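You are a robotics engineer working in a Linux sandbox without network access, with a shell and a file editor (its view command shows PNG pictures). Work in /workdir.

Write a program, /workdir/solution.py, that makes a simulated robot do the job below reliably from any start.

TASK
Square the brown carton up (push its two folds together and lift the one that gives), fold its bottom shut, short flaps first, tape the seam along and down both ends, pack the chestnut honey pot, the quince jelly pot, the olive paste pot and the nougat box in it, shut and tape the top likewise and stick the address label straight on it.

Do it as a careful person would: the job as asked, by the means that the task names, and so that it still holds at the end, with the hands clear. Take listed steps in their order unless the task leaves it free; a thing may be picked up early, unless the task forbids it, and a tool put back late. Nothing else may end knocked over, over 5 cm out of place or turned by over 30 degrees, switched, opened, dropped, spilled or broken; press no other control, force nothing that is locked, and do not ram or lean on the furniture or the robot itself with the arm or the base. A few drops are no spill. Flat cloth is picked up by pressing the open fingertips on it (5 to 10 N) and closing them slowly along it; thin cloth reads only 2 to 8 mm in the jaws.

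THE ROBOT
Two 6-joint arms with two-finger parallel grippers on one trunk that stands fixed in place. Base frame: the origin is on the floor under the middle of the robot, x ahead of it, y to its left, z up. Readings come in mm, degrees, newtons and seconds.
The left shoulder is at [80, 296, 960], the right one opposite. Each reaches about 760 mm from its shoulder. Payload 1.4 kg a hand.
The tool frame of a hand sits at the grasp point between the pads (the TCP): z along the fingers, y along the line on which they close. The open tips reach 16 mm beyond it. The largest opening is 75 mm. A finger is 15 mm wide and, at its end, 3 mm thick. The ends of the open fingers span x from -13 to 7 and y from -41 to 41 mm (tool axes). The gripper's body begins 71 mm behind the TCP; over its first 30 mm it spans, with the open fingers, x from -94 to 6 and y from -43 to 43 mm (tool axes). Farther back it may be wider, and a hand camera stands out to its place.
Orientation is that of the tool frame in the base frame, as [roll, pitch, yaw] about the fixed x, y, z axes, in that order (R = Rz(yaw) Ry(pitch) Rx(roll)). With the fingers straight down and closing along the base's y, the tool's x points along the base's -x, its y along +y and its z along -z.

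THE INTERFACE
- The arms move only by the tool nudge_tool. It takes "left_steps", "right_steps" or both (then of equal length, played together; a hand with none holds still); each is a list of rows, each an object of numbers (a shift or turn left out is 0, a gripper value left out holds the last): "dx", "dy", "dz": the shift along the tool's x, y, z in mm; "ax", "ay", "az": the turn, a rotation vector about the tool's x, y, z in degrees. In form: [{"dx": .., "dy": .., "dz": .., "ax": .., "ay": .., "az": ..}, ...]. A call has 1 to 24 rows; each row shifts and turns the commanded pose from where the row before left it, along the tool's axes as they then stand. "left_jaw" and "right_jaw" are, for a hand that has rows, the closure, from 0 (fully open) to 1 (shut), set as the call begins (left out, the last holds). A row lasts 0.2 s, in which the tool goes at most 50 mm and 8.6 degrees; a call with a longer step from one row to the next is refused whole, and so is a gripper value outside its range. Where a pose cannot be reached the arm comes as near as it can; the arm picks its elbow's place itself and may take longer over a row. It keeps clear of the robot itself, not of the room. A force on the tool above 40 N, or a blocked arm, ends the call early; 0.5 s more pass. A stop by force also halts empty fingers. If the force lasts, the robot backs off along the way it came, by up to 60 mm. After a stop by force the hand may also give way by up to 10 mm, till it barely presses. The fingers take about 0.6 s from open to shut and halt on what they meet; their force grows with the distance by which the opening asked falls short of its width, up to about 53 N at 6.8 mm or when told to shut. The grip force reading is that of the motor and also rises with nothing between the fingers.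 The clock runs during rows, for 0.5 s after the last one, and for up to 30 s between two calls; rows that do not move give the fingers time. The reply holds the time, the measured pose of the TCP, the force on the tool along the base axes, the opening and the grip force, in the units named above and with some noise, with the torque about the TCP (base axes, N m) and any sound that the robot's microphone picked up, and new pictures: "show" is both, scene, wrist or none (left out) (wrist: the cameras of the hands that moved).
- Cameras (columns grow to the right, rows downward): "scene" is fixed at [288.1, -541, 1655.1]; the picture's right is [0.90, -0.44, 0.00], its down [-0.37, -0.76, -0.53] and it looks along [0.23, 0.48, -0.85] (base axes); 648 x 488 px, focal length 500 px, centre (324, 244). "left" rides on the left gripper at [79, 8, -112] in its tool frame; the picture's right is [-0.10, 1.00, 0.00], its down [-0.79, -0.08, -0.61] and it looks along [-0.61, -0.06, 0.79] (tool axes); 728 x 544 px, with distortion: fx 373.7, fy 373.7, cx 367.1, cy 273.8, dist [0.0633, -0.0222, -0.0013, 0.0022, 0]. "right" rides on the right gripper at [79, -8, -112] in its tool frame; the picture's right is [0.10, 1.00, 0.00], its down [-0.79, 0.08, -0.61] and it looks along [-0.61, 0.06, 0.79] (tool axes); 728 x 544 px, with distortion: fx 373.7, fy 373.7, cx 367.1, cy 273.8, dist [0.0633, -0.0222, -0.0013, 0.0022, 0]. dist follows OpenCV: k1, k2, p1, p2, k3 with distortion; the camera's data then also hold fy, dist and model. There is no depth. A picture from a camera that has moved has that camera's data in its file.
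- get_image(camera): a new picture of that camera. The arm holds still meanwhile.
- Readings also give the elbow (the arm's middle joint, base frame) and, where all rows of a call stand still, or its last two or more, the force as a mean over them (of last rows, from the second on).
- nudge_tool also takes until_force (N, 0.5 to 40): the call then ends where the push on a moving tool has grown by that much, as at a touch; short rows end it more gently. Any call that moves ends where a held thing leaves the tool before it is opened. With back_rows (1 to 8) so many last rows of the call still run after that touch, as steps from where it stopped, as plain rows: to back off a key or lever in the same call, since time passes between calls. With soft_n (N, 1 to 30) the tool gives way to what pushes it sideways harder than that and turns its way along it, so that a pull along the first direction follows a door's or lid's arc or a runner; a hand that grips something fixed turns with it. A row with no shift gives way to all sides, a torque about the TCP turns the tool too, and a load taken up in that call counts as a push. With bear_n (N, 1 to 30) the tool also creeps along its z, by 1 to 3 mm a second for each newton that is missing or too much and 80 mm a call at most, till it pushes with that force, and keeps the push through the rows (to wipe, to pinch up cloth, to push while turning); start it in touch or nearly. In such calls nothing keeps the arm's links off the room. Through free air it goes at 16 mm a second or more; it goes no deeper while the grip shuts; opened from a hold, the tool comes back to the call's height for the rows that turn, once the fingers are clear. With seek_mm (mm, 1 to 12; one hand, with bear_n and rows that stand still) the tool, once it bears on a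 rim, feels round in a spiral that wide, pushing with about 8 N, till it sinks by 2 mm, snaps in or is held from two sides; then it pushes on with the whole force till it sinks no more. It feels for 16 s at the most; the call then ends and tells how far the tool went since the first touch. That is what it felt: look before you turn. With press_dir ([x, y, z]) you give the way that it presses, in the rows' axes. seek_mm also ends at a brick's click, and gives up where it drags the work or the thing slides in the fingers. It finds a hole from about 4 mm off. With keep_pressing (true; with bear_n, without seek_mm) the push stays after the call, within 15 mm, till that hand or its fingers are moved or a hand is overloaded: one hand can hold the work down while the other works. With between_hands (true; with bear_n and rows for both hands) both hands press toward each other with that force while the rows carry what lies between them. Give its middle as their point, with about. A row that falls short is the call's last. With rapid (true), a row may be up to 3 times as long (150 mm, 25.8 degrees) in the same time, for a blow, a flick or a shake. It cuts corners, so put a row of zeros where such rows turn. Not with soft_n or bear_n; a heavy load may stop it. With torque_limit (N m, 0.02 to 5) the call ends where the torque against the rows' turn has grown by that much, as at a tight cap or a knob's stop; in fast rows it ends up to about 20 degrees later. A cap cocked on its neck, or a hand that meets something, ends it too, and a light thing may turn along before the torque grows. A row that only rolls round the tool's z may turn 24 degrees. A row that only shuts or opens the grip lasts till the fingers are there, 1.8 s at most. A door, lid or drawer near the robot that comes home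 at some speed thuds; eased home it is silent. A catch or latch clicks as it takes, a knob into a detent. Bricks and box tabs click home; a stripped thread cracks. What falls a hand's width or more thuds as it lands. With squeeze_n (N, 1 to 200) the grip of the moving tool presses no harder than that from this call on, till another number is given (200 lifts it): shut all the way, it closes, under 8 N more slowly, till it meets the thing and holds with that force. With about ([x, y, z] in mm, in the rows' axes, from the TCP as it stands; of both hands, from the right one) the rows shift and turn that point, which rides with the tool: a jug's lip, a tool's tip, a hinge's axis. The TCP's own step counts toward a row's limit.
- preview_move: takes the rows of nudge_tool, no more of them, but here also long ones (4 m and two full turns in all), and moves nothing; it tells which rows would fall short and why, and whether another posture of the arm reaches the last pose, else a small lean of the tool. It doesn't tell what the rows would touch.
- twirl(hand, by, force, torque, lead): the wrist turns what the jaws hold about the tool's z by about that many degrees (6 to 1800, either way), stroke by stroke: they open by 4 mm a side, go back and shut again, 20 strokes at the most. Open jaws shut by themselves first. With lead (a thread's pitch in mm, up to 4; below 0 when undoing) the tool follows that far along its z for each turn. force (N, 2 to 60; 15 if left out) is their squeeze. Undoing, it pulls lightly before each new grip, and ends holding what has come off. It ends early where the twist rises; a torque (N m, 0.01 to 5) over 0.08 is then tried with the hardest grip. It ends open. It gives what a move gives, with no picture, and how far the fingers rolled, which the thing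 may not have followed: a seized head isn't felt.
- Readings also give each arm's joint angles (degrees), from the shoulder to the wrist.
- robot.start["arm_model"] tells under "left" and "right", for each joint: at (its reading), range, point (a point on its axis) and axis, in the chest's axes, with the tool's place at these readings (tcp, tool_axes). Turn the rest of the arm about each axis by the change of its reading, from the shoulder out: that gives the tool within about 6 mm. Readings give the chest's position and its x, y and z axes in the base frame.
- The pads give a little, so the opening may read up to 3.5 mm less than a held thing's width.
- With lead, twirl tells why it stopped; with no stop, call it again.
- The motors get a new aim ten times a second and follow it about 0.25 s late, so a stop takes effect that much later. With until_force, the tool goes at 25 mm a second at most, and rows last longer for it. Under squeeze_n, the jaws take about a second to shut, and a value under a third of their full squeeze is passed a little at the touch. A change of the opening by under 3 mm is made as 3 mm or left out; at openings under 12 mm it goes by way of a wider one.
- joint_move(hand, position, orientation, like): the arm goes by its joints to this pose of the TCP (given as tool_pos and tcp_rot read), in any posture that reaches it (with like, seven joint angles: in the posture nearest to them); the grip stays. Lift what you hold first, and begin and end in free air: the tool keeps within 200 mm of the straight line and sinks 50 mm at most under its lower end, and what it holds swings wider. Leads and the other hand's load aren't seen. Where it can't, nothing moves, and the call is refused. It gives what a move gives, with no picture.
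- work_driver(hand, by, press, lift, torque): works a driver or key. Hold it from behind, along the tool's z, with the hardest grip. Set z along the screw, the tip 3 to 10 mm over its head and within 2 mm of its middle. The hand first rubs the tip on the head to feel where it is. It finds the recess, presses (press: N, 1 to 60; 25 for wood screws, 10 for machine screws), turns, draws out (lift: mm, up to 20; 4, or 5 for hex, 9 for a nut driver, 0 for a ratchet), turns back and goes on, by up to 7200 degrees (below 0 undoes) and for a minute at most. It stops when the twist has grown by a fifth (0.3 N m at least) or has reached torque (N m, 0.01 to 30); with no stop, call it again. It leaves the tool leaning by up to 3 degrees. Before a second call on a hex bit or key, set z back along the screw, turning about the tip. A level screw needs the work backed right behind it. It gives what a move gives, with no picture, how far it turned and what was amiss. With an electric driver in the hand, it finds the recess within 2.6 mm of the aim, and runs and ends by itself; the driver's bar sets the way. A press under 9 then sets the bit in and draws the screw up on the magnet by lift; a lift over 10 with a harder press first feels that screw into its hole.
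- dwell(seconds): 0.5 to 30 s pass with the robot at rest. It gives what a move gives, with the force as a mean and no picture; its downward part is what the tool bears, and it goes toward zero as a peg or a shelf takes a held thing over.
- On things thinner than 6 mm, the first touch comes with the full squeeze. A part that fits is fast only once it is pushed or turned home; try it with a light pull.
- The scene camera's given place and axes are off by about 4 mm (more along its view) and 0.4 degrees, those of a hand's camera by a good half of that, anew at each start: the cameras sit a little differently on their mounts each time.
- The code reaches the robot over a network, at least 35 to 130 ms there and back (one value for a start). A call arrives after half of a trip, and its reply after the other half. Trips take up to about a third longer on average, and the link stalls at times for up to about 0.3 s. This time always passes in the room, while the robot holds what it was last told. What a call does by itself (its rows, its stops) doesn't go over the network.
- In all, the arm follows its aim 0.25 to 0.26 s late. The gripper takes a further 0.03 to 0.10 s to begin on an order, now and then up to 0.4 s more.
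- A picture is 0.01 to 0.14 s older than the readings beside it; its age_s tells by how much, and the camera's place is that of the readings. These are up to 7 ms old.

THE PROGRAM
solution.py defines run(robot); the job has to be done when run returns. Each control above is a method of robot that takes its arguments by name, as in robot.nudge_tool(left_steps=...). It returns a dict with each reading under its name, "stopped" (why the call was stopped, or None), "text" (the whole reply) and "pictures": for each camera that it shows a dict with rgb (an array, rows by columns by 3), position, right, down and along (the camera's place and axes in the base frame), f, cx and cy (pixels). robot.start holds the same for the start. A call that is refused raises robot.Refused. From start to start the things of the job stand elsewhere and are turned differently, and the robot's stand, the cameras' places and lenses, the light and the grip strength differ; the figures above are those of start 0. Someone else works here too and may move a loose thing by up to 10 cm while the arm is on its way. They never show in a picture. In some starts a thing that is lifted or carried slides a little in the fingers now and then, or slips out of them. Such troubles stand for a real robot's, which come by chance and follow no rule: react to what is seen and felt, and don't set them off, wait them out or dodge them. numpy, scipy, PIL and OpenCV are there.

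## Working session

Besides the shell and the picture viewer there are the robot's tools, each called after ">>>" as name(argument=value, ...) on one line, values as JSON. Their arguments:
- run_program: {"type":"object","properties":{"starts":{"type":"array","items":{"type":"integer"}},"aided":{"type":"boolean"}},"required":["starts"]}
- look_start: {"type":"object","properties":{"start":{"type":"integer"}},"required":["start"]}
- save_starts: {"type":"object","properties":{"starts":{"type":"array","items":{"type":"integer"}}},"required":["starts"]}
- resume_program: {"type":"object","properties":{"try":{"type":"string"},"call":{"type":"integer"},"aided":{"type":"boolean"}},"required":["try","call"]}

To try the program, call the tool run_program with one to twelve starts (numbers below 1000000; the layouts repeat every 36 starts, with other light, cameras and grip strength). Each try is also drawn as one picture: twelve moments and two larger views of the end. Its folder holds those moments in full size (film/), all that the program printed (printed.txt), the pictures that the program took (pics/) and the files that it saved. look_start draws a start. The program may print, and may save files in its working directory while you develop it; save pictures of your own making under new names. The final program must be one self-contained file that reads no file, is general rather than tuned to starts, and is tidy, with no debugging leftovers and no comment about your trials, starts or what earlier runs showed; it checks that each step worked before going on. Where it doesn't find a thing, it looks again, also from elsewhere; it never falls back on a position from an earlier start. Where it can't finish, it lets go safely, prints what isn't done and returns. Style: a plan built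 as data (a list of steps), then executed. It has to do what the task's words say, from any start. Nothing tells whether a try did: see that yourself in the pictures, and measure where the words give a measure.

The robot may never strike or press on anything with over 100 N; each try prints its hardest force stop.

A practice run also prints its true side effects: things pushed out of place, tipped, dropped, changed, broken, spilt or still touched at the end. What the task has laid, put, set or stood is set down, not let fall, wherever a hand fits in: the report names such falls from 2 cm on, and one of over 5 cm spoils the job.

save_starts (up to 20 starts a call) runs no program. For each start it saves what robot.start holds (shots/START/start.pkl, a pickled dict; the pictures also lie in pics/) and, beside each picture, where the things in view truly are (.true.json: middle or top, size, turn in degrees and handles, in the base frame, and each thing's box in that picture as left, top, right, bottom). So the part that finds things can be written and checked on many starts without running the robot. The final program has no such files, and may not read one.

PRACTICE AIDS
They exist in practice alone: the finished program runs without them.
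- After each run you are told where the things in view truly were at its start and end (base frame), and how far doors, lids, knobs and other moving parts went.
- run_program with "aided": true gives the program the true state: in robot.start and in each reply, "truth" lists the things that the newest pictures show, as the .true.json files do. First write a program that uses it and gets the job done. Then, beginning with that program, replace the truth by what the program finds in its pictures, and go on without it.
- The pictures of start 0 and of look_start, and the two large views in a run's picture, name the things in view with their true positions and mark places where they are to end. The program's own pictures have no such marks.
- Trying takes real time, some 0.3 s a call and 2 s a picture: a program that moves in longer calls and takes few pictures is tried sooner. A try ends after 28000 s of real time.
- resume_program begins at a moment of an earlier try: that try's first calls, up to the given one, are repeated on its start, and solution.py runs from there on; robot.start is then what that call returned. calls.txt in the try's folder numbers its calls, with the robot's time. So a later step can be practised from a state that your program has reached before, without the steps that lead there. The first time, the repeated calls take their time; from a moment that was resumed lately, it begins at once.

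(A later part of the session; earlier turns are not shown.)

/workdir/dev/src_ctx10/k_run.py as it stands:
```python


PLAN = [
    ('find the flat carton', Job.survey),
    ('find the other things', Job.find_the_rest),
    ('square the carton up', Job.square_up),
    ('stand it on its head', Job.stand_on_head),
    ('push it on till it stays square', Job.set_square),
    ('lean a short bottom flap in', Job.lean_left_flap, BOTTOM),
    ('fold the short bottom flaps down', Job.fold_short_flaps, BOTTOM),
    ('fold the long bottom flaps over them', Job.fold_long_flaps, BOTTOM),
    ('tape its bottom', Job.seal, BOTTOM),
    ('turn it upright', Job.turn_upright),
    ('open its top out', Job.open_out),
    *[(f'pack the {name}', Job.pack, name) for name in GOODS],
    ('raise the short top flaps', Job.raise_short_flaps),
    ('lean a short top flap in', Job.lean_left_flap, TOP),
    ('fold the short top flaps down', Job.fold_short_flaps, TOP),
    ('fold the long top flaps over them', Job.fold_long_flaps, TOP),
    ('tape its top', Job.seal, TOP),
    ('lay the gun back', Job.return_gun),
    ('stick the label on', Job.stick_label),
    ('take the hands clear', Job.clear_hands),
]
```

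```bash
cd /workdir && cat src/k_run.py src/e_job.py
```

```text
PLAN = [
    ('find the flat carton', Job.survey),
    ('find the other things', Job.find_the_rest),
    ('lay the carton out', Job.lay_out),
    ('square the carton up', Job.square_up),
    ('stand it on its head', Job.stand_on_head),
    ('push it on till it stays square', Job.set_square),
    ('lean a short bottom flap in', Job.lean_left_flap, BOTTOM),
    ('fold the short bottom flaps down', Job.fold_short_flaps, BOTTOM),
    ('fold the long bottom flaps over them', Job.fold_long_flaps, BOTTOM),
    ('tape its bottom', Job.seal, BOTTOM),
    ('turn it upright', Job.turn_upright),
    ('open its top out', Job.open_out),
    *[(f'pack the {name}', Job.pack, name) for name in GOODS],
    ('see that all goods are in', Job.check_goods),
    ('raise the short top flaps', Job.raise_short_flaps),
    ('lean a short top flap in', Job.lean_left_flap, TOP),
    ('fold the short top flaps down', Job.fold_short_flaps, TOP),
    ('fold the long top flaps over them', Job.fold_long_flaps, TOP),
    ('tape its top', Job.seal, TOP),
    ('lay the gun back', Job.return_gun),
    ('stick the label on', Job.stick_label),
    ('see that the label is on', Job.check_label),
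    ('take the hands clear', Job.clear_hands),
]


def run(robot):
    job = Job(robot)
    for index, (_, step, *arguments) in enumerate(PLAN):
        try:
            job.attempt(step, *arguments)
        except Trouble as trouble:
            print(f'Stopped: {trouble}. Not done:', '; '.join(name for name, *_ in PLAN[index:]))
            return
    print('The carton is packed, taped and labelled.')


# ---------------------------------------------------------------- the job

def HOOK(*a): pass


SEAM = spin(2, 122.0) @ X
FAR = np.cross(SEAM, Z)

# The gun's roller along the seam and above it, the gun's lean, and its push ahead and down in N.
STROKE = {
    'to the end': [(-55, -45, -15, 0, 0), (-32, -47, -40, 0, 0), (-26, -47, -40, 0, 0), (-20, -47, -40, 1, 0)],
    'up': [*[(-20, up, -40, 4, 0) for up in (-46, -33, -21, -9)], (-20, -4, -40, 1, 0), (-22, 14, -35, 0, 0)],
    'along': [(-2, 16, -15, 0, 0), (0, 12, 0, 0, 2), *[(along, 12, 0, 0, 6) for along in (3, 15, 30, 45, 60, 75, 90, 105)]],
    'on': [(105 + 2 * lean - lean // 60 * 5, 12, lean, 0, 6) for lean in range(10, 61, 10)],
    'round the edge': [(224, 12, 62, 0, 2), (246, 14, 70, 0, 0), (248, -2, 70, 0, 0), (246, -9, 70, -1, 0)],
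    'down': [(246, up, 70, -4, 0) for up in (-9, -21, -33, -45)],
    'cut': [(246, -45, lean, -3, 0) for lean in (60, 52, 44, 36, 28, 22)]}

BENCH, PACKING = vec(420, -120), vec(380, -55)
ATTEMPTS = 3
RAISED, HOOKING = -24.0, 30.0
FIXED = ('feeder', 'label', 'leaflet', 'gun')


def squared(carton):
    """How the flat carton will lie once it has been pushed open and has sprung back."""
    return carton.changed(opened=58).folded(BOTTOM, {BACK: RAISED})


def seam_of(carton):
    """The frame at the right end of the seam on top: x along the seam, z up."""
    along = carton.outward(carton.wall_toward(SEAM))
    return pose(carton.frame[:3, 3], axes(Z, along)) @ pose((-LENGTH / 2 - CARD, 0, HINGE[FRONT] + CARD / 2))


def first_possible(action, choices):
    for choice in choices[:-1]:
        try:
            return action(choice)
        except NoRoom:
            pass
    return action(choices[-1])


class Job:
    def __init__(self, robot):
        self.rig = Rig(robot)
        self.carton = self.gun = self.gun_home = self.label = None
        self.loose, self.passing, self.troubled = list(GOODS), [], False

    def attempt(self, step, *arguments):
        """Does a step; where it goes wrong, lets go, sees how the carton has been left and begins anew."""
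        for count in range(1, ATTEMPTS + 1):
            self.troubled = count > 1
            try:
                if self.troubled and self.carton and max(state.opened for state in [self.carton, *self.passing]) > FLAT:
                    self.find_carton(HANDS, 4, 8, others=map(self.carton.let_go_at, self.passing[::-2]))
                    self.clear_hands()
                self.passing = []
                return step(self, *arguments)
            except (Trouble, self.rig.robot.Refused) as trouble:
                print('RETRY', trouble)
                self.stand_back()
                if count == ATTEMPTS:
                    raise Trouble(str(trouble)) from trouble

    def stand_back(self):
        """Sets down what the hands carry, lets go and takes them out of the way."""
        for action in (self.put_back, self.release, self.rig.park):
            for hand in (RIGHT, LEFT):
                with suppress(Trouble, self.rig.robot.Refused):
                    action(hand)

    def put_back(self, hand):
        rig, arm = self.rig, self.rig[hand]
        if arm.carried and arm.width > 1.2:
            rig.travel(hand, shifted(arm.taken_at, 70 * Z), step=25, twist=6)
            rig.move({hand: arm.taken_at}, step=6)
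        arm.carry()

    def release(self, hand):
        arm = self.rig[hand]
        if not arm.carried and (arm.taken_at is not None or self.rig.clearance(hand, arm.q) < 5):
            self.let_go(hand, min(arm.width + 12, 75), 45)

    # ---- finding things

    def keep(self, carton):
        self.carton = carton
        self.rig.things['carton'] = carton.boxes()

    def survey(self):
        """Finds the flat carton and, from pictures of it, how far the joints are off their readings."""
        rig = self.rig
        rig.things['unknown'] = [block((170, 1000), (-800, 600), (TABLE, TABLE + 85)),
                                 block((640, 1000), (-600, 200), (TABLE, 1050))]
        for hand in HANDS:
            rig.synchronise(hand)
        views = [rig.picture(hand) for hand in HANDS]
        for hand in HANDS:
            rig.park(hand)
        views.append(rig.picture('scene'))
        spot = spot_flat_carton(views)
        for y in (-150, -350, 50):
            if spot is None:
                views += filter(None, [rig.look(RIGHT if y < 0 else LEFT, vec(430, y, TABLE), X * 0.3 - Z, 420)])
                spot = spot_flat_carton(views)
        if spot is None:
            raise Trouble('the flat carton is not to be seen')
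        middle = Carton(spot).frame[:3, 3]
        for hand in HANDS:
            views += rig.tour(hand, middle, 8)
            rig.park(hand)
        spread = np.r_[ARM_SPREAD, ARM_SPREAD, SCENE_SPREAD]
        for _ in range(2):
            fit = Fit(flat_shape, spot, (30, 30, 6), views, 48, sway=rig.camera_pose, extra_spread=spread)
            for view in views:
                view.frame = rig.camera_pose(view, fit.extra)
            spot = right_way_round(fit.values, views)
            if norm(spot - fit.values) < 1:
                break
        if fit.quality < 0.5:
            raise Trouble('what was taken for the flat carton does not have its shape')
        for hand, errors in zip(HANDS, fit.extra[:-6].reshape(2, -1)):
            rig[hand].calibrate(errors)
        rig.scene_error = fit.extra[-6:]
        self.keep(Carton(spot))
        self.views, self.fit = views[2:], fit

    def search(self, name, spot):
        """Looks over the table from more and more places till spot(views) finds a thing."""
        for x, y in [(x, y) for x in (150, 350) for y in (250, 0, -250, -500)] + [(None, None)]:
            found = spot(self.views)
            if found is not None:
                return found
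            if x is not None:
                self.views += filter(None, [self.rig.look(LEFT if y >= 0 else RIGHT, vec(self.front + x, y, TABLE),
                                                          vec(x / 500, 0, -1), 400)])
        raise Trouble(f'the {name} is not to be seen')

    def find_the_rest(self):
        """Finds the table's edges and what else stands on it."""
        rig, views = self.rig, self.views
        self.front = -table_edge(views, -X, np.arange(-450, -90, 4.0), np.arange(-700, 300, 15.0))
        middle = vec(self.front + 170, self.carton.spot[1] + 290, TABLE + 30)
        looks = {LEFT: [(vec(-30, 40, 0), -Z), (vec(40, -60, 0), vec(1, -.3, -1)), (vec(70, 40, 0), vec(.6, -.6, -1))],
                 RIGHT: [(vec(20, -60, 0), vec(.4, 1, -1)), (vec(280, -390, 50), vec(1, 0, -.6))]}
        self.views = views[:1]
        for hand in HANDS:
            self.views += filter(None, [rig.look(hand, middle + by, sight, 380) for by, sight in looks[hand]])
            if hand == LEFT:
                rig.park(hand)
        self.side = table_edge(views + self.views, Y, np.arange(250, 650, 4.0), self.front + np.arange(20, 600, 15.0))
        rig.things['leaflet'] = self.search('leaflet', lambda seen: spot_leaflet(seen + views[1::3], self.front))
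        self.keep_label(self.search('label', spot_label))
        for name in GOODS:
            rig.things[name] = [self.search(name, lambda seen: self.spot(name, seen, middle, 330))]
        del rig.things['unknown'][1]
        self.find_gun()
        del rig.things['unknown']
        self.bench, self.packing = self.stand_near(BENCH, (570, 440)), self.stand_near(PACKING, (490, 490))
        print('table', self.front, self.side, 'bench', self.bench, self.packing)

    def screens(self, *skip):
        return [box.corners() for name, boxes in self.rig.things.items() if name not in skip for box in boxes]

    def room_around(self, outlines, wanted):
        """A cost for outlines (..., n, 3) that leave less than the wanted room to things that are to stay."""
        return sum(np.maximum(room - apart(outlines, box.corners()), 0)
                   for name, room in zip(FIXED, wanted) for box in self.rig.things[name][:3])

    def stand_near(self, wish, reaches):
        """The nearest place where the carton has room to be worked on."""
        moves, far = table_moves(np.r_[wish, 0], 120, 5)
        outline = place(pose(np.r_[wish, 0], axes(Z, SEAM)), CORNERS * (LENGTH / 2 + CARD, WIDTH / 2 + CARD, 0))
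        outlines = outline + moves[:, None, :3, 3]
        overhang = np.maximum(self.front - 25 - outlines[..., 0].min(1), 0)
        stretch = sum(np.maximum(norm(wish + moves[:, :2, 3] - shoulder_axis(hand)[:2]) - reach, 0)
                      for hand, reach in zip(HANDS, reaches))
        return wish + moves[np.argmin(far + stretch + 3 * (self.room_around(outlines, (25, 25, 80, 25)) + overhang)), :2, 3]

    def measure(self, views, guess, shear, flaps):
        """Fits the carton to pictures; shear and flaps tell how far its angles may be off the guess."""
        def carton(values):
            return guess.changed(spot=values[:3], opened=values[3], flaps=values[4:].reshape(2, 4))

        def fitted(start):
            return Fit(lambda values: {'taped card': carton(values).parts()}, np.r_[start.spot, start.opened, start.flaps.ravel()],
                       np.r_[12, 12, 4, shear, spread.ravel()], views, 16, {'taped card': screens})
        spread, screens = np.where(guess.flaps == 90, 0.01, flaps), self.screens('carton', 'leaflet')
        fit = fitted(guess)
        end = guess.upper_end
        swung = swing_flaps(carton(fit.values), end, np.flatnonzero(spread[end] > 2), fit)
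        if np.abs(swung.flaps - carton(fit.values).flaps).max() > 5:
            fit = max(fit, fitted(swung), key=lambda one: one.quality)
        found = carton(fit.values)
        return fit.quality * (fit.matched > 30), found.changed(flaps=np.where(guess.flaps == 90, 90, found.flaps)), fit

    def find_carton(self, hands, shear=1.0, flaps=1.5, reach=110.0, others=()):
        """Looks at the carton, from more places if need be, and keeps it as it is found: as expected, or like others."""
        rig, views, carton = self.rig, [self.rig.picture('scene')], self.carton
        guesses = [carton.changed(opened=carton.opened + k * shear) for k in ((-1, 0, 1) if shear > 4 else (0,))] + [*others]
        for angle, distance, enough in ((0, 400, 0.8), (45, 440, 0.75), (-45, 480, 0.65), (0, 520, 0.55)):
            for hand in hands:
                sight = unit((carton.frame[:3, 3] - shoulder_axis(hand)) * (1, 1, 0)) @ spin(2, angle)
                views += filter(None, [rig.look(hand, carton.frame[:3, 3], 0.7 * sight - Z, distance, firm=0.5)])
            found = []
            for guess in guesses:
                moves, far = table_moves(guess.frame[:3, 3], reach, 10, range(-20, 21, 5))
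                score = match(views, [('taped card', guess.rim(), 1)], moves) - far / 4000
                found.append(self.measure(views, guess.moved(moves[score.argmax()]), shear, flaps))
            quality, best, self.fit = max(found, key=lambda one: one[0])
            self.views = views
            if quality > enough:
                self.passing = []
                return self.keep(best)
        raise Trouble('the carton is not to be seen as it should be')

    # ---- hands at work

    def pick(self, hand, states, offers, width=0.0, skip=(), other=None):
        """The best of the ways on offer, while the carton goes through its states."""
        work, self.passing = in_turn([state.boxes() for state in states]), states
        self.k = self.rig.choose(hand, *offers, ('carton', *skip), width, work, other=other)
        way = offers[0][self.k]
        print(hand, self.rig.chosen, way[1, :3, 3], way[1, :3, 2] * 100, way[-1, :3, 2] * 100)
        return way

    def follow(self, ways, widths, outcome, force=5.0):
        """Takes hands to the beginnings of their ways and along them together, pushing ahead with their fingertips."""
        rig = self.rig
        for hand, way in ways.items():
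            rig.travel(hand, way[0], jaws={hand: widths[hand]}, margin=15)
            rig.guide(hand, TIP)
        count = len(way)
        for k in [0, *range(count), count - 1]:
            ahead = {hand: unit(place(way[k], TIP) - place(way[k - 1], TIP)) * (k > 1) for hand, way in ways.items()}
            off = rig.glide({hand: way[k] for hand, way in ways.items()}, {hand: force * ahead[hand] for hand in ways}, 7, 4)
            print('   off', k, *[o[:3] for o in off.values()], *[rig[hand].force for hand in ways])
        self.keep(outcome)

    def grasp(self, hand, before, frame, width, squeeze):
        """Takes the open fingers to a frame from one before it, and shuts them."""
        rig = self.rig
        rig.travel(hand, before, jaws={hand: width}, margin=15)
        rig.guide(hand, 0 * Z)
        for share in (0.15, 0.3, 0.8, 1):
            off = rig.glide({hand: partway(before, frame, share)}, step=10)
        rig.grip(hand, 0, hold=6, squeeze_n=squeeze)
        print('   grasp', off[hand], rig[hand].width)
        rig[hand].taken_at = frame
        return rig[hand].width

    def let_go(self, hand, width=20.0, back=55.0):
        self.rig.grip(hand, width, hold=4)
        self.rig.back_off(hand, back)

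    def press(self, hand, frames, force):
        """Leads the fingertips through frames and presses them down at the last."""
        self.rig.guide(hand, TIP)
        for frame in frames:
            self.rig.glide({hand: frame})
        self.rig.glide({hand: frames[-1]}, {hand: -force * Z})

    def lift_off(self, hand, height=45.0):
        rig, frame = self.rig, self.rig[hand].led
        rig.glide({hand: frame})
        rig.glide({hand: shifted(frame, height * Z)}, step=9)

    def leaning(self, count, spread=0.8):
        """Rotations of a hand that points more or less down, and how far each leans."""
        random = self.rig.random
        pointing = unit(random.normal(0, 1, (count, 3)) * (1, 1, 0) * random.uniform(0, spread, (count, 1)) - Z)
        return axes(pointing, random.normal(0, 1, (count, 3))), np.degrees(np.arccos(-pointing[:, 2]))
```

```bash
cd /workdir && cat src/c_rig.py
```

```text
# ---------------------------------------------------------------- the robot

ARM_SPREAD = vec(.7, .7, .7, 2, 2, 2.5, 8, 5, 4, .3, .3, 2.5, 2, 3.5, .25, .25, .25)
SCENE_SPREAD = vec(3, 3, 4, .3, .3, .3)
MAY_TOUCH = np.repeat([24, 24, 14, 8, 3, 3, 0, 0, 0, 0], 2)


class Arm:
    """What is known of one arm. Its errors: joint zeros, shift and tilt of its base, shift and turn of its camera."""

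    def __init__(self, hand, start):
        self.hand, self.taken_at = hand, None
        self.carry()
        self.note(start)
        self.aim = self.read
        self.given_mount = inverse(self.read) @ camera_frame(start['pictures'][hand])
        self.calibrate(np.zeros(len(ARM_SPREAD)))

    def carry(self, name=None, load=np.zeros((0, 4))):
        """Notes what rides with the tool, and balls that cover it in the tool's axes."""
        self.carried, self.load = name, load

    def unpack(self, errors):
        shoulder = shoulder_axis(self.hand)
        base = pose(shoulder + errors[6:9], turn([errors[9], errors[10] - 0.85, 0])) @ pose(-shoulder)
        return errors[:6], base, nudged(self.given_mount, errors[11:])

    def calibrate(self, errors):
        self.errors = errors
        self.offset, self.base, self.mount = self.unpack(errors)

    def note(self, reply):
        rotation = Rotation.from_euler('xyz', reply[self.hand + '_tcp_rot'], degrees=True).as_matrix()
        self.read = pose(reply[self.hand + '_tool_pos'], rotation)
        self.width, self.force = reply[self.hand + '_width'], np.array(reply[self.hand + '_wrist_force'])

    def angles(self, read):
        """True joint angles at a tool frame as the robot reads it."""
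        q = solve(self.hand, read)[0] + self.offset
        return q + sag(q)

    def reading(self, q):
        return forward(self.hand, q - sag(q - sag(q)) - self.offset)

    def forward(self, q):
        return self.base @ forward(self.hand, q)

    def camera(self, q_read, errors):
        offset, base, mount = self.unpack(errors)
        return base @ forward(self.hand, q_read + offset + sag(q_read + offset)) @ mount

    @property
    def q(self):
        return self.angles(self.read)

    @property
    def q_goal(self):
        return self.angles(self.aim)

    @property
    def tool(self):
        return self.forward(self.q)

    @property
    def goal(self):
        return self.forward(self.q_goal)

    @property
    def lag(self):
        return self.goal[:3, 3] - self.tool[:3, 3]

    def balls(self, q=None, width=None):
        riding = [body_balls(self.hand), self.load, finger_balls(self.width if width is None else width)]
        middles, radii = arm_balls(self.hand, self.q if q is None else q, np.vstack(riding))
        return place(self.base, middles), radii

    def reach(self, frames):
        """True joint angles for tool frames, and the room that the joints have left."""
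        q, room = solve(self.hand, inverse(self.base) @ frames)
        return q, np.minimum(room, np.minimum(q - self.offset - LIMITS[:, 0], LIMITS[:, 1] - q + self.offset).min(-1))


def row_between(a, b):
    step = inverse(a) @ b
    numbers = np.r_[step[:3, 3], turn_of(step[:3, :3])]
    return {key: round(float(n), 4) for key, n in zip(('dx', 'dy', 'dz', 'ax', 'ay', 'az'), numbers)}


class Rig:
    """Moves the arms, takes pictures and keeps the blocks that stand for the things around."""

    def __init__(self, robot):
        self.robot, self.random = robot, np.random.default_rng(0)
        self.arms = {hand: Arm(hand, robot.start) for hand in HANDS}
        self.casts = {name: colour_cast(picture['rgb']) for name, picture in robot.start['pictures'].items()}
        self.scene_error = np.zeros(6)
        self.things, self.heard = {}, []

    def __getitem__(self, hand):
        return self.arms[hand]

    # ---- seeing

    def picture(self, camera):
        view = View(camera, self.robot.get_image(camera=camera)['pictures'][camera], self.casts[camera])
        if camera in HANDS:
            arm = self[camera]
            view.q = solve(camera, view.read @ inverse(arm.given_mount))[0]
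            view.hidden |= view.outline(own_hand_parts(arm.width), arm.mount, grow=8)
        view.frame = self.camera_pose(view)
        for hand in HANDS:
            if hand != camera:
                view.hide_balls(*self[hand].balls())
        view.hidden |= view.outline([box.corners() for box in TRUNK[:1]], grow=2) * (view.frame[0, 3] < 400)
        return view

    def camera_pose(self, view, errors=None):
        """A camera's true frame, given the errors of the left arm, the right arm and the scene camera."""
        errors = np.r_[self[LEFT].errors, self[RIGHT].errors, self.scene_error] if errors is None else errors
        if view.q is None:
            return nudged(view.read, errors[-6:])
        return self[view.camera].camera(view.q, errors[:-6].reshape(2, -1)[HANDS.index(view.camera)])

    # ---- keeping clear

    @contextmanager
    def keeping_free(self, room):
        """For a while, ways keep out of this room too."""
        self.things['free'] = room
        try:
            yield
        finally:
            del self.things['free']

    def clearance(self, hand, q, skip=(), width=None, work=None, other=None, apart=8.0):
        """Least distance from an arm at q (..., 6) to the things, the table, the trunk and the other arm.

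        work: blocks that the fingertips may touch; then they may touch the table too.
        """
        middles, radii = self[hand].balls(q, width)
        gap = middles[..., 2] - TABLE
        if work is not None:
            for box in work:
                gap = np.minimum(gap, box.distance(middles))
            gap[..., -len(MAY_TOUCH):] += MAY_TOUCH
        for name, boxes in [('trunk', TRUNK), *self.things.items()]:
            if name not in (*skip, self[LEFT].carried, self[RIGHT].carried):
                for box in boxes:
                    gap = np.minimum(gap, box.distance(middles))
        if 'other' not in skip:
            theirs, their_radii = self[LEFT if hand == RIGHT else RIGHT].balls(other)
            square = ((middles ** 2).sum(-1)[..., None] + (theirs ** 2).sum(-1)[..., None, :]
                      - 2 * middles @ np.swapaxes(theirs, -1, -2))
            gap = np.minimum(gap, (np.sqrt(np.maximum(square, 0)) - their_radii).min(-1) - apart)
        own = norm(middles[..., 10:, None, :] - middles[..., None, :3, :]) - radii[:3]
        base = norm(middles[..., 10:, :] - shoulder_axis(hand) + 20 * Z) - 70
        gap[..., 10:] = np.minimum(gap[..., 10:], np.minimum(own.min(-1), base))
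        load = slice(-len(MAY_TOUCH) - len(self[hand].load), -len(MAY_TOUCH))
        forearm = norm(middles[..., load, None, :] - middles[..., None, 3:10, :]) - radii[3:10]
        gap[..., load] = np.minimum(gap[..., load], forearm.min(-1))
        return (gap - radii).min(-1)

    def choose(self, hand, ways, cost, skip=(), width=None, work=None, margin=15.0, need=4.0, **others):
        """Of many ways (n, k, 4, 4) to do a thing, the cheapest that the hand can follow in the clear: its index."""
        q, room = self[hand].reach(ways)
        room = room.min(1)
        cost = cost + 3 * np.maximum(14 - room, 0) + 0.5 * np.maximum(np.abs(q[..., 4] - 90).max(1) - 50, 0)
        jumps = (np.abs(np.diff(q, axis=1)).max(-1) > 100) & (norm(np.diff(ways[..., :3, 3], axis=1)) < 80)
        order = np.argsort(cost)
        order = order[((room > 5) & ~jumps.any(1))[order]][:1500]
        best, least = None, np.inf
        for part in np.array_split(order, len(order) // 30 + 1):
            if not len(part) or cost[part[0]] > least:
                break
            gap = self.clearance(hand, q[part], skip, width, work, **others).min(1)
            total = np.where(gap < need, np.inf, cost[part] + 3 * np.maximum(margin - gap, 0))
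            if total.min() < least:
                best, least = part[total.argmin()], total.min()
                self.chosen = vec(room[best], gap[total.argmin()], least)
        if best is None:
            raise NoRoom(f'the {hand} hand has no room at {ways[0, 0, :3, 3].round()}')
        return best

    def joint_line(self, hand, a, b, step, twist):
        """Joint angles along the line from a (left out) to b, so close that each is one row's way."""
        frames = forward(hand, np.linspace(a, b, 9))
        shift = norm(np.diff(frames[:, :3, 3], axis=0)).max()
        angle = norm(turn_of(np.swapaxes(frames[:-1, :3, :3], 1, 2) @ frames[1:, :3, :3])).max()
        return np.linspace(a, b, max(1, int(np.ceil(8 * max(shift / step, angle / twist)))) + 1)[1:]

    def route(self, hand, goal, margin=22.0, skip=(), tries=250):
        """Joint angles of waypoints on a clear way to the goal; None if no way is found."""
        arm = self[hand]
        ends = np.array([arm.q_goal, goal])
        tight = np.minimum(self.clearance(hand, ends, skip) - 2, margin)

        def clear(a, b):
            line = self.joint_line(hand, a, b, 15, 5)
            away = np.abs(line[:, None] - ends).max(-1)
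            need = np.minimum(margin, (tight + np.maximum(away - 2, 0) * 0.8).min(-1))
            return (self.clearance(hand, line, skip) >= need).all()

        def shortcut(points):
            kept = [0]
            while kept[-1] < len(points) - 1:
                kept.append(next(k for k in range(len(points) - 1, kept[-1], -1)
                                 if k == kept[-1] + 1 or clear(points[kept[-1]], points[k])))
            return [points[k] for k in kept[1:]]
        if clear(*ends):
            return [goal]
        trees = [[[end]] for end in ends]
        for attempt in range(tries):
            side = attempt % 2
            branch = trees[side][self.random.integers(len(trees[side])) if attempt > 7 else 0]
            tool = arm.forward(branch[-1])
            back = self.random.uniform(20, 130) * unit(Z * self.random.uniform(0, 2) - tool[:3, 2]
                                                       + self.random.normal(0, 0.6, 3) * (attempt > 1))
            point, room = arm.reach(shifted(tool, back))
            if room < 2 or attempt % 6 > 3:
                point = branch[-1] + self.random.uniform(0, 0.5) * (HOME - branch[-1]) + self.random.normal(0, 9, 6)
                point = np.clip(point, LIMITS[:, 0] + 8, LIMITS[:, 1] - 8)
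            if clear(branch[-1], point):
                trees[side].append(branch + [point])
                for far in sorted(trees[1 - side], key=lambda b: norm(b[-1] - point))[:3]:
                    if clear(point, far[-1]):
                        halves = (trees[0][-1], far) if side == 0 else (far, trees[1][-1])
                        return shortcut(halves[0] + halves[1][::-1])
        return None

    # ---- moving

    def synchronise(self, hand):
        """Makes the commanded pose known by asking for the pose where the hand is."""
        arm = self[hand]
        arm.aim = arm.read
        angles = Rotation.from_matrix(arm.aim[:3, :3]).as_euler('xyz', degrees=True)
        with suppress(self.robot.Refused):
            arm.note(self.robot.joint_move(hand=hand, position=arm.aim[:3, 3].tolist(), orientation=angles.tolist(),
                                           like=np.insert(solve(hand, arm.aim)[0], 2, 0).tolist()))

    def play(self, rows, jaws=(), hold=0, **options):
        """Runs the arms through true joint angles, a row each."""
        for hand, width in dict(jaws).items():
            options[hand + '_jaw'], self[hand].taken_at = float(np.clip(1 - width / 75, 0, 1)), None
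        self.send({hand: [self[hand].reading(q) for q in line] for hand, line in rows.items()}, hold, options)

    def send(self, aims, hold, options):
        """Commands tool frames. It goes on where something that was not gripped has slid out between the fingers."""
        if any(aims.values()):
            aims = self.side_by_side(aims, {hand: self[hand].aim for hand in aims}, 48, 8.5)
        aims = {hand: [self[hand].aim, *frames] for hand, frames in aims.items()}
        aims = {hand: frames + frames[-1:] * hold for hand, frames in aims.items()}
        count = len(next(iter(aims.values()))) - 1
        for first in range(0, count, 24):
            steps = {hand + '_steps': [row_between(a, b) for a, b in zip(frames[first:first + 24], frames[first + 1:])]
                     for hand, frames in aims.items()}
            reply = self.reply = self.robot.nudge_tool(**steps, **options)
            self.heard += re.findall(r'\w+', ' '.join(re.findall(r'heard:(.*)', reply['text'])))
            for arm in self.arms.values():
                arm.note(reply)
            for hand, frames in aims.items():
                self[hand].aim = frames[min(first + 24, count)]
            if reply['stopped'] or 'out of reach' in reply['text']:
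                for hand in aims:
                    self.synchronise(hand)
                slid = re.search(r'row (\d+).*left the tool', reply['stopped'] or '')
                if not slid or any(self[hand].taken_at is not None for hand in aims):
                    raise Stopped(reply['stopped'] or 'an arm has fallen short')
                return self.send({hand: frames[first + int(slid[1]):] for hand, frames in aims.items()}, 0, options)

    def side_by_side(self, ways, starts, step, twist, least=1):
        """For each hand as many tool frames, a row apart, on straight lines through the frames of its way."""
        ways = {hand: [starts[hand]] + list(np.reshape(way, (-1, 4, 4))) for hand, way in ways.items()}
        frames = {hand: [] for hand in ways}
        for k in range(1, len(next(iter(ways.values())))):
            count = max(least * (k == 1), *(len(between(way[k - 1], way[k], step, twist)) for way in ways.values()))
            for hand, way in ways.items():
                change = change_between(way[k - 1], way[k])
                frames[hand] += [nudged(way[k - 1], change * n / count) for n in range(1, count + 1)]
        return {hand: np.array(line) for hand, line in frames.items()}

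    def joints(self, hand, frames):
        q, room = self[hand].reach(frames)
        if room.min() < 0:
            raise Trouble(f'the {hand} hand does not reach {frames[room.argmin()][:3, 3].round()}')
        return q

    def move(self, ways, step=20.0, twist=6.0, **options):
        """Moves hands in straight lines through tool frames, side by side; each hand has as many."""
        frames = self.side_by_side(ways, {hand: self[hand].goal for hand in ways}, step, twist)
        self.play({hand: self.joints(hand, line) for hand, line in frames.items()}, **options)

    def shift(self, hand, by, **options):
        self.move({hand: shifted(self[hand].goal, by)}, **options)

    def back_off(self, hand, distance):
        """Draws a hand back along its fingers, as far as it reaches."""
        frames = self[hand].goal @ pose(np.outer(np.linspace(0, -distance, 12), Z))
        self.move({hand: frames[np.cumprod(self[hand].reach(frames[1:])[1] > 0).sum()]})

    def grip(self, hand, width, hold=3, **options):
        self.play({hand: []}, jaws={hand: width}, hold=hold, **options)

    def travel(self, hand, target, step=36.0, twist=8.0, margin=22.0, skip=(), **options):
        """Takes a hand to a tool frame or to joint angles, around what is in the way."""
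        arm = self[hand]
        goal, room = (target, 0) if np.ndim(target) == 1 else arm.reach(target)
        if room < 0:
            raise Trouble(f'the {hand} hand does not reach {target[:3, 3].round()}')
        points = self.route(hand, goal, margin, skip) or self.route(hand, goal, margin / 3, skip, 800)
        if points is None:
            raise Trouble(f'no clear way for the {hand} hand')
        points = [arm.q_goal] + points
        self.play({hand: np.vstack([self.joint_line(hand, a, b, step, twist) for a, b in zip(points, points[1:])])}, **options)

    def settle(self, targets, within=1.5, rounds=2):
        """Takes out what is left between where the hands are and where they should be."""
        for _ in range(rounds):
            errors = {hand: change_between(self[hand].tool, target) for hand, target in targets.items()}
            if all(norm(e[:3]) < within and norm(e[3:]) < within / 2 for e in errors.values()):
                break
            limit = vec(8, 8, 8, 2.5, 2.5, 2.5)
            self.move({hand: nudged(self[hand].goal, np.clip(0.8 * e, -limit, limit)) for hand, e in errors.items()})

    def guide(self, hand, point):
        """Begins to lead a point of the tool closely, from where it is now; see glide."""
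        arm = self[hand]
        arm.point, arm.led, arm.bias, arm.slack, arm.push = point, arm.tool, arm.q_goal - arm.q, np.zeros(6), np.zeros(3)

    def glide(self, ways, forces=(), step=5.0, twist=3.0, **options):
        """Leads guided hands through tool frames, while they come to push with forces.

        The soft joints are led ahead by what the force and their friction take; what is still missed
        is learnt for the next stretch. Tells by how much each hand is off in the end.
        """
        forces = {hand: np.asarray(dict(forces).get(hand, 0 * Z), float) for hand in ways}
        rows, missed = {}, {}
        for hand, frames in self.side_by_side(ways, {hand: self[hand].led for hand in ways}, step, twist, 3).items():
            arm, line = self[hand], self.joints(hand, np.concatenate([[self[hand].led], frames]))
            rows[hand] = []
            for share, before, q in zip(np.linspace(0, 1, len(line))[1:], line, line[1:]):
                arm.slack = np.clip(arm.slack + 2 * (q - before), -STICK, STICK)
                push = arm.push + (forces[hand] - arm.push) * share
                rows[hand].append(q + arm.bias + arm.slack + GIVE * (push @ rates(hand, q, arm.point)[:3]))
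            arm.led, arm.push = frames[-1], forces[hand]
        self.play(rows, **options)
        for hand, force in forces.items():
            arm, weights = self[hand], vec(1, 1, 1, 3, 3, 3)
            missed[hand] = change_between(arm.tool @ pose(arm.point), arm.led @ pose(arm.point))
            free = missed[hand] - np.r_[force * (force @ missed[hand][:3]) / max(force @ force, 1e-6), 0, 0, 0]
            slopes = rates(hand, arm.q, arm.point) * weights[:, None]
            change = np.linalg.solve(slopes.T @ slopes + 0.5 * np.eye(6), slopes.T @ (free * weights))
            arm.bias = arm.bias + 0.7 * np.clip(change, -2.5, 2.5)
        return missed

    def feel(self, hand, frame, push, farthest=28.0, step=3.5):
        """Leads a guided hand on from a frame the way of a push, till it no longer follows. Tells how far it has got."""
        way, went = unit(push), []
        for depth in np.arange(0, farthest, step):
            went.append(depth - self.glide({hand: shifted(frame, depth * way)}, {hand: push})[hand][:3] @ way)
            if len(went) > 2 and went[-1] - went[-3] < step and depth - went[-1] > 3:
                break
        print('   feel', np.array(went), self[hand].force @ way)
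        return went[-1]

    def look(self, hand, target, direction=-Z, distance=350.0, roll=None, pixel=(367, 150), margin=30.0, firm=1.0):
        """A picture of the target from a clear place, as near as can be to the given line of sight."""
        arm, count = self[hand], 2500
        sight = unit(unit(direction) + self.random.normal(0, 1, (count, 3)) * self.random.uniform(0, 0.5, (count, 1)))
        far = distance * self.random.uniform(0.8, 1.3, count)
        own_sight = arm.mount[:3, :3] @ vec((pixel[0] - 367) / 374, (pixel[1] - 274) / 374, 1)
        rotation = axes(sight, self.random.normal(0, 1, (count, 3))) @ axes(own_sight, X).T
        q, room = arm.reach(pose(target - sight * far[:, None] - rotation @ arm.mount[:3, 3], rotation))
        cost = firm * np.degrees(np.arccos(np.clip(sight @ unit(direction), -1, 1))) + 40 * np.abs(np.log(far / distance))
        cost += 0.04 * np.abs(q - arm.q).sum(1) if roll is None else 0.3 * np.abs(q[:, 5] - roll)
        order = [k for k in np.argsort(cost) if room[k] > 6 and 25 < q[k, 4] < 155][:150]
        free = [k for k, gap in zip(order, self.clearance(hand, q[order])) if gap > margin] if order else []
        for k in free[:4]:
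            if self.route(hand, q[k], tries=60) is not None:
                self.travel(hand, q[k], hold=2)
                return self.picture(hand)
        return None

    def tour(self, hand, target, count):
        """Pictures of the target from postures that differ as much as can be."""
        arm, views = self[hand], []
        q = self.random.uniform([-60, -30, 20, -70, 35, -110], [100, 90, 165, 80, 145, 110], (120000, 6))
        camera = arm.forward(q) @ arm.mount
        seen = np.einsum('nij,ni->nj', camera[:, :3, :3], target - camera[:, :3, 3])
        across, down = (seen[:, :2] / np.maximum(seen[:, 2:], 1)).T
        steep = camera[:, 2, 3] - target[2] > 0.6 * norm(seen)
        q = q[steep & (seen[:, 2] > 220) & (norm(seen) < 520) & (np.abs(across) < 0.3) & (np.abs(down + 0.27) < 0.15)]
        q = q[self.clearance(hand, q) > 28]
        picked = list(q[:1])
        while 0 < len(picked) < min(count, len(q)):
            picked.append(q[norm((q[:, None] - picked) * vec(1, 1.3, 1.3, 1, .8, .5)).min(1).argmax()])
        while picked:
            goal = picked.pop(int(norm(picked - arm.q).argmin()))
            if self.route(hand, goal, tries=60) is not None:
                self.travel(hand, goal, hold=2)
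                views.append(self.picture(hand))
        return views

    def park(self, hand, **options):
        self.travel(hand, HOME, **options)


HOME = vec(-25, -15, 110, 72, 90, 0)
```

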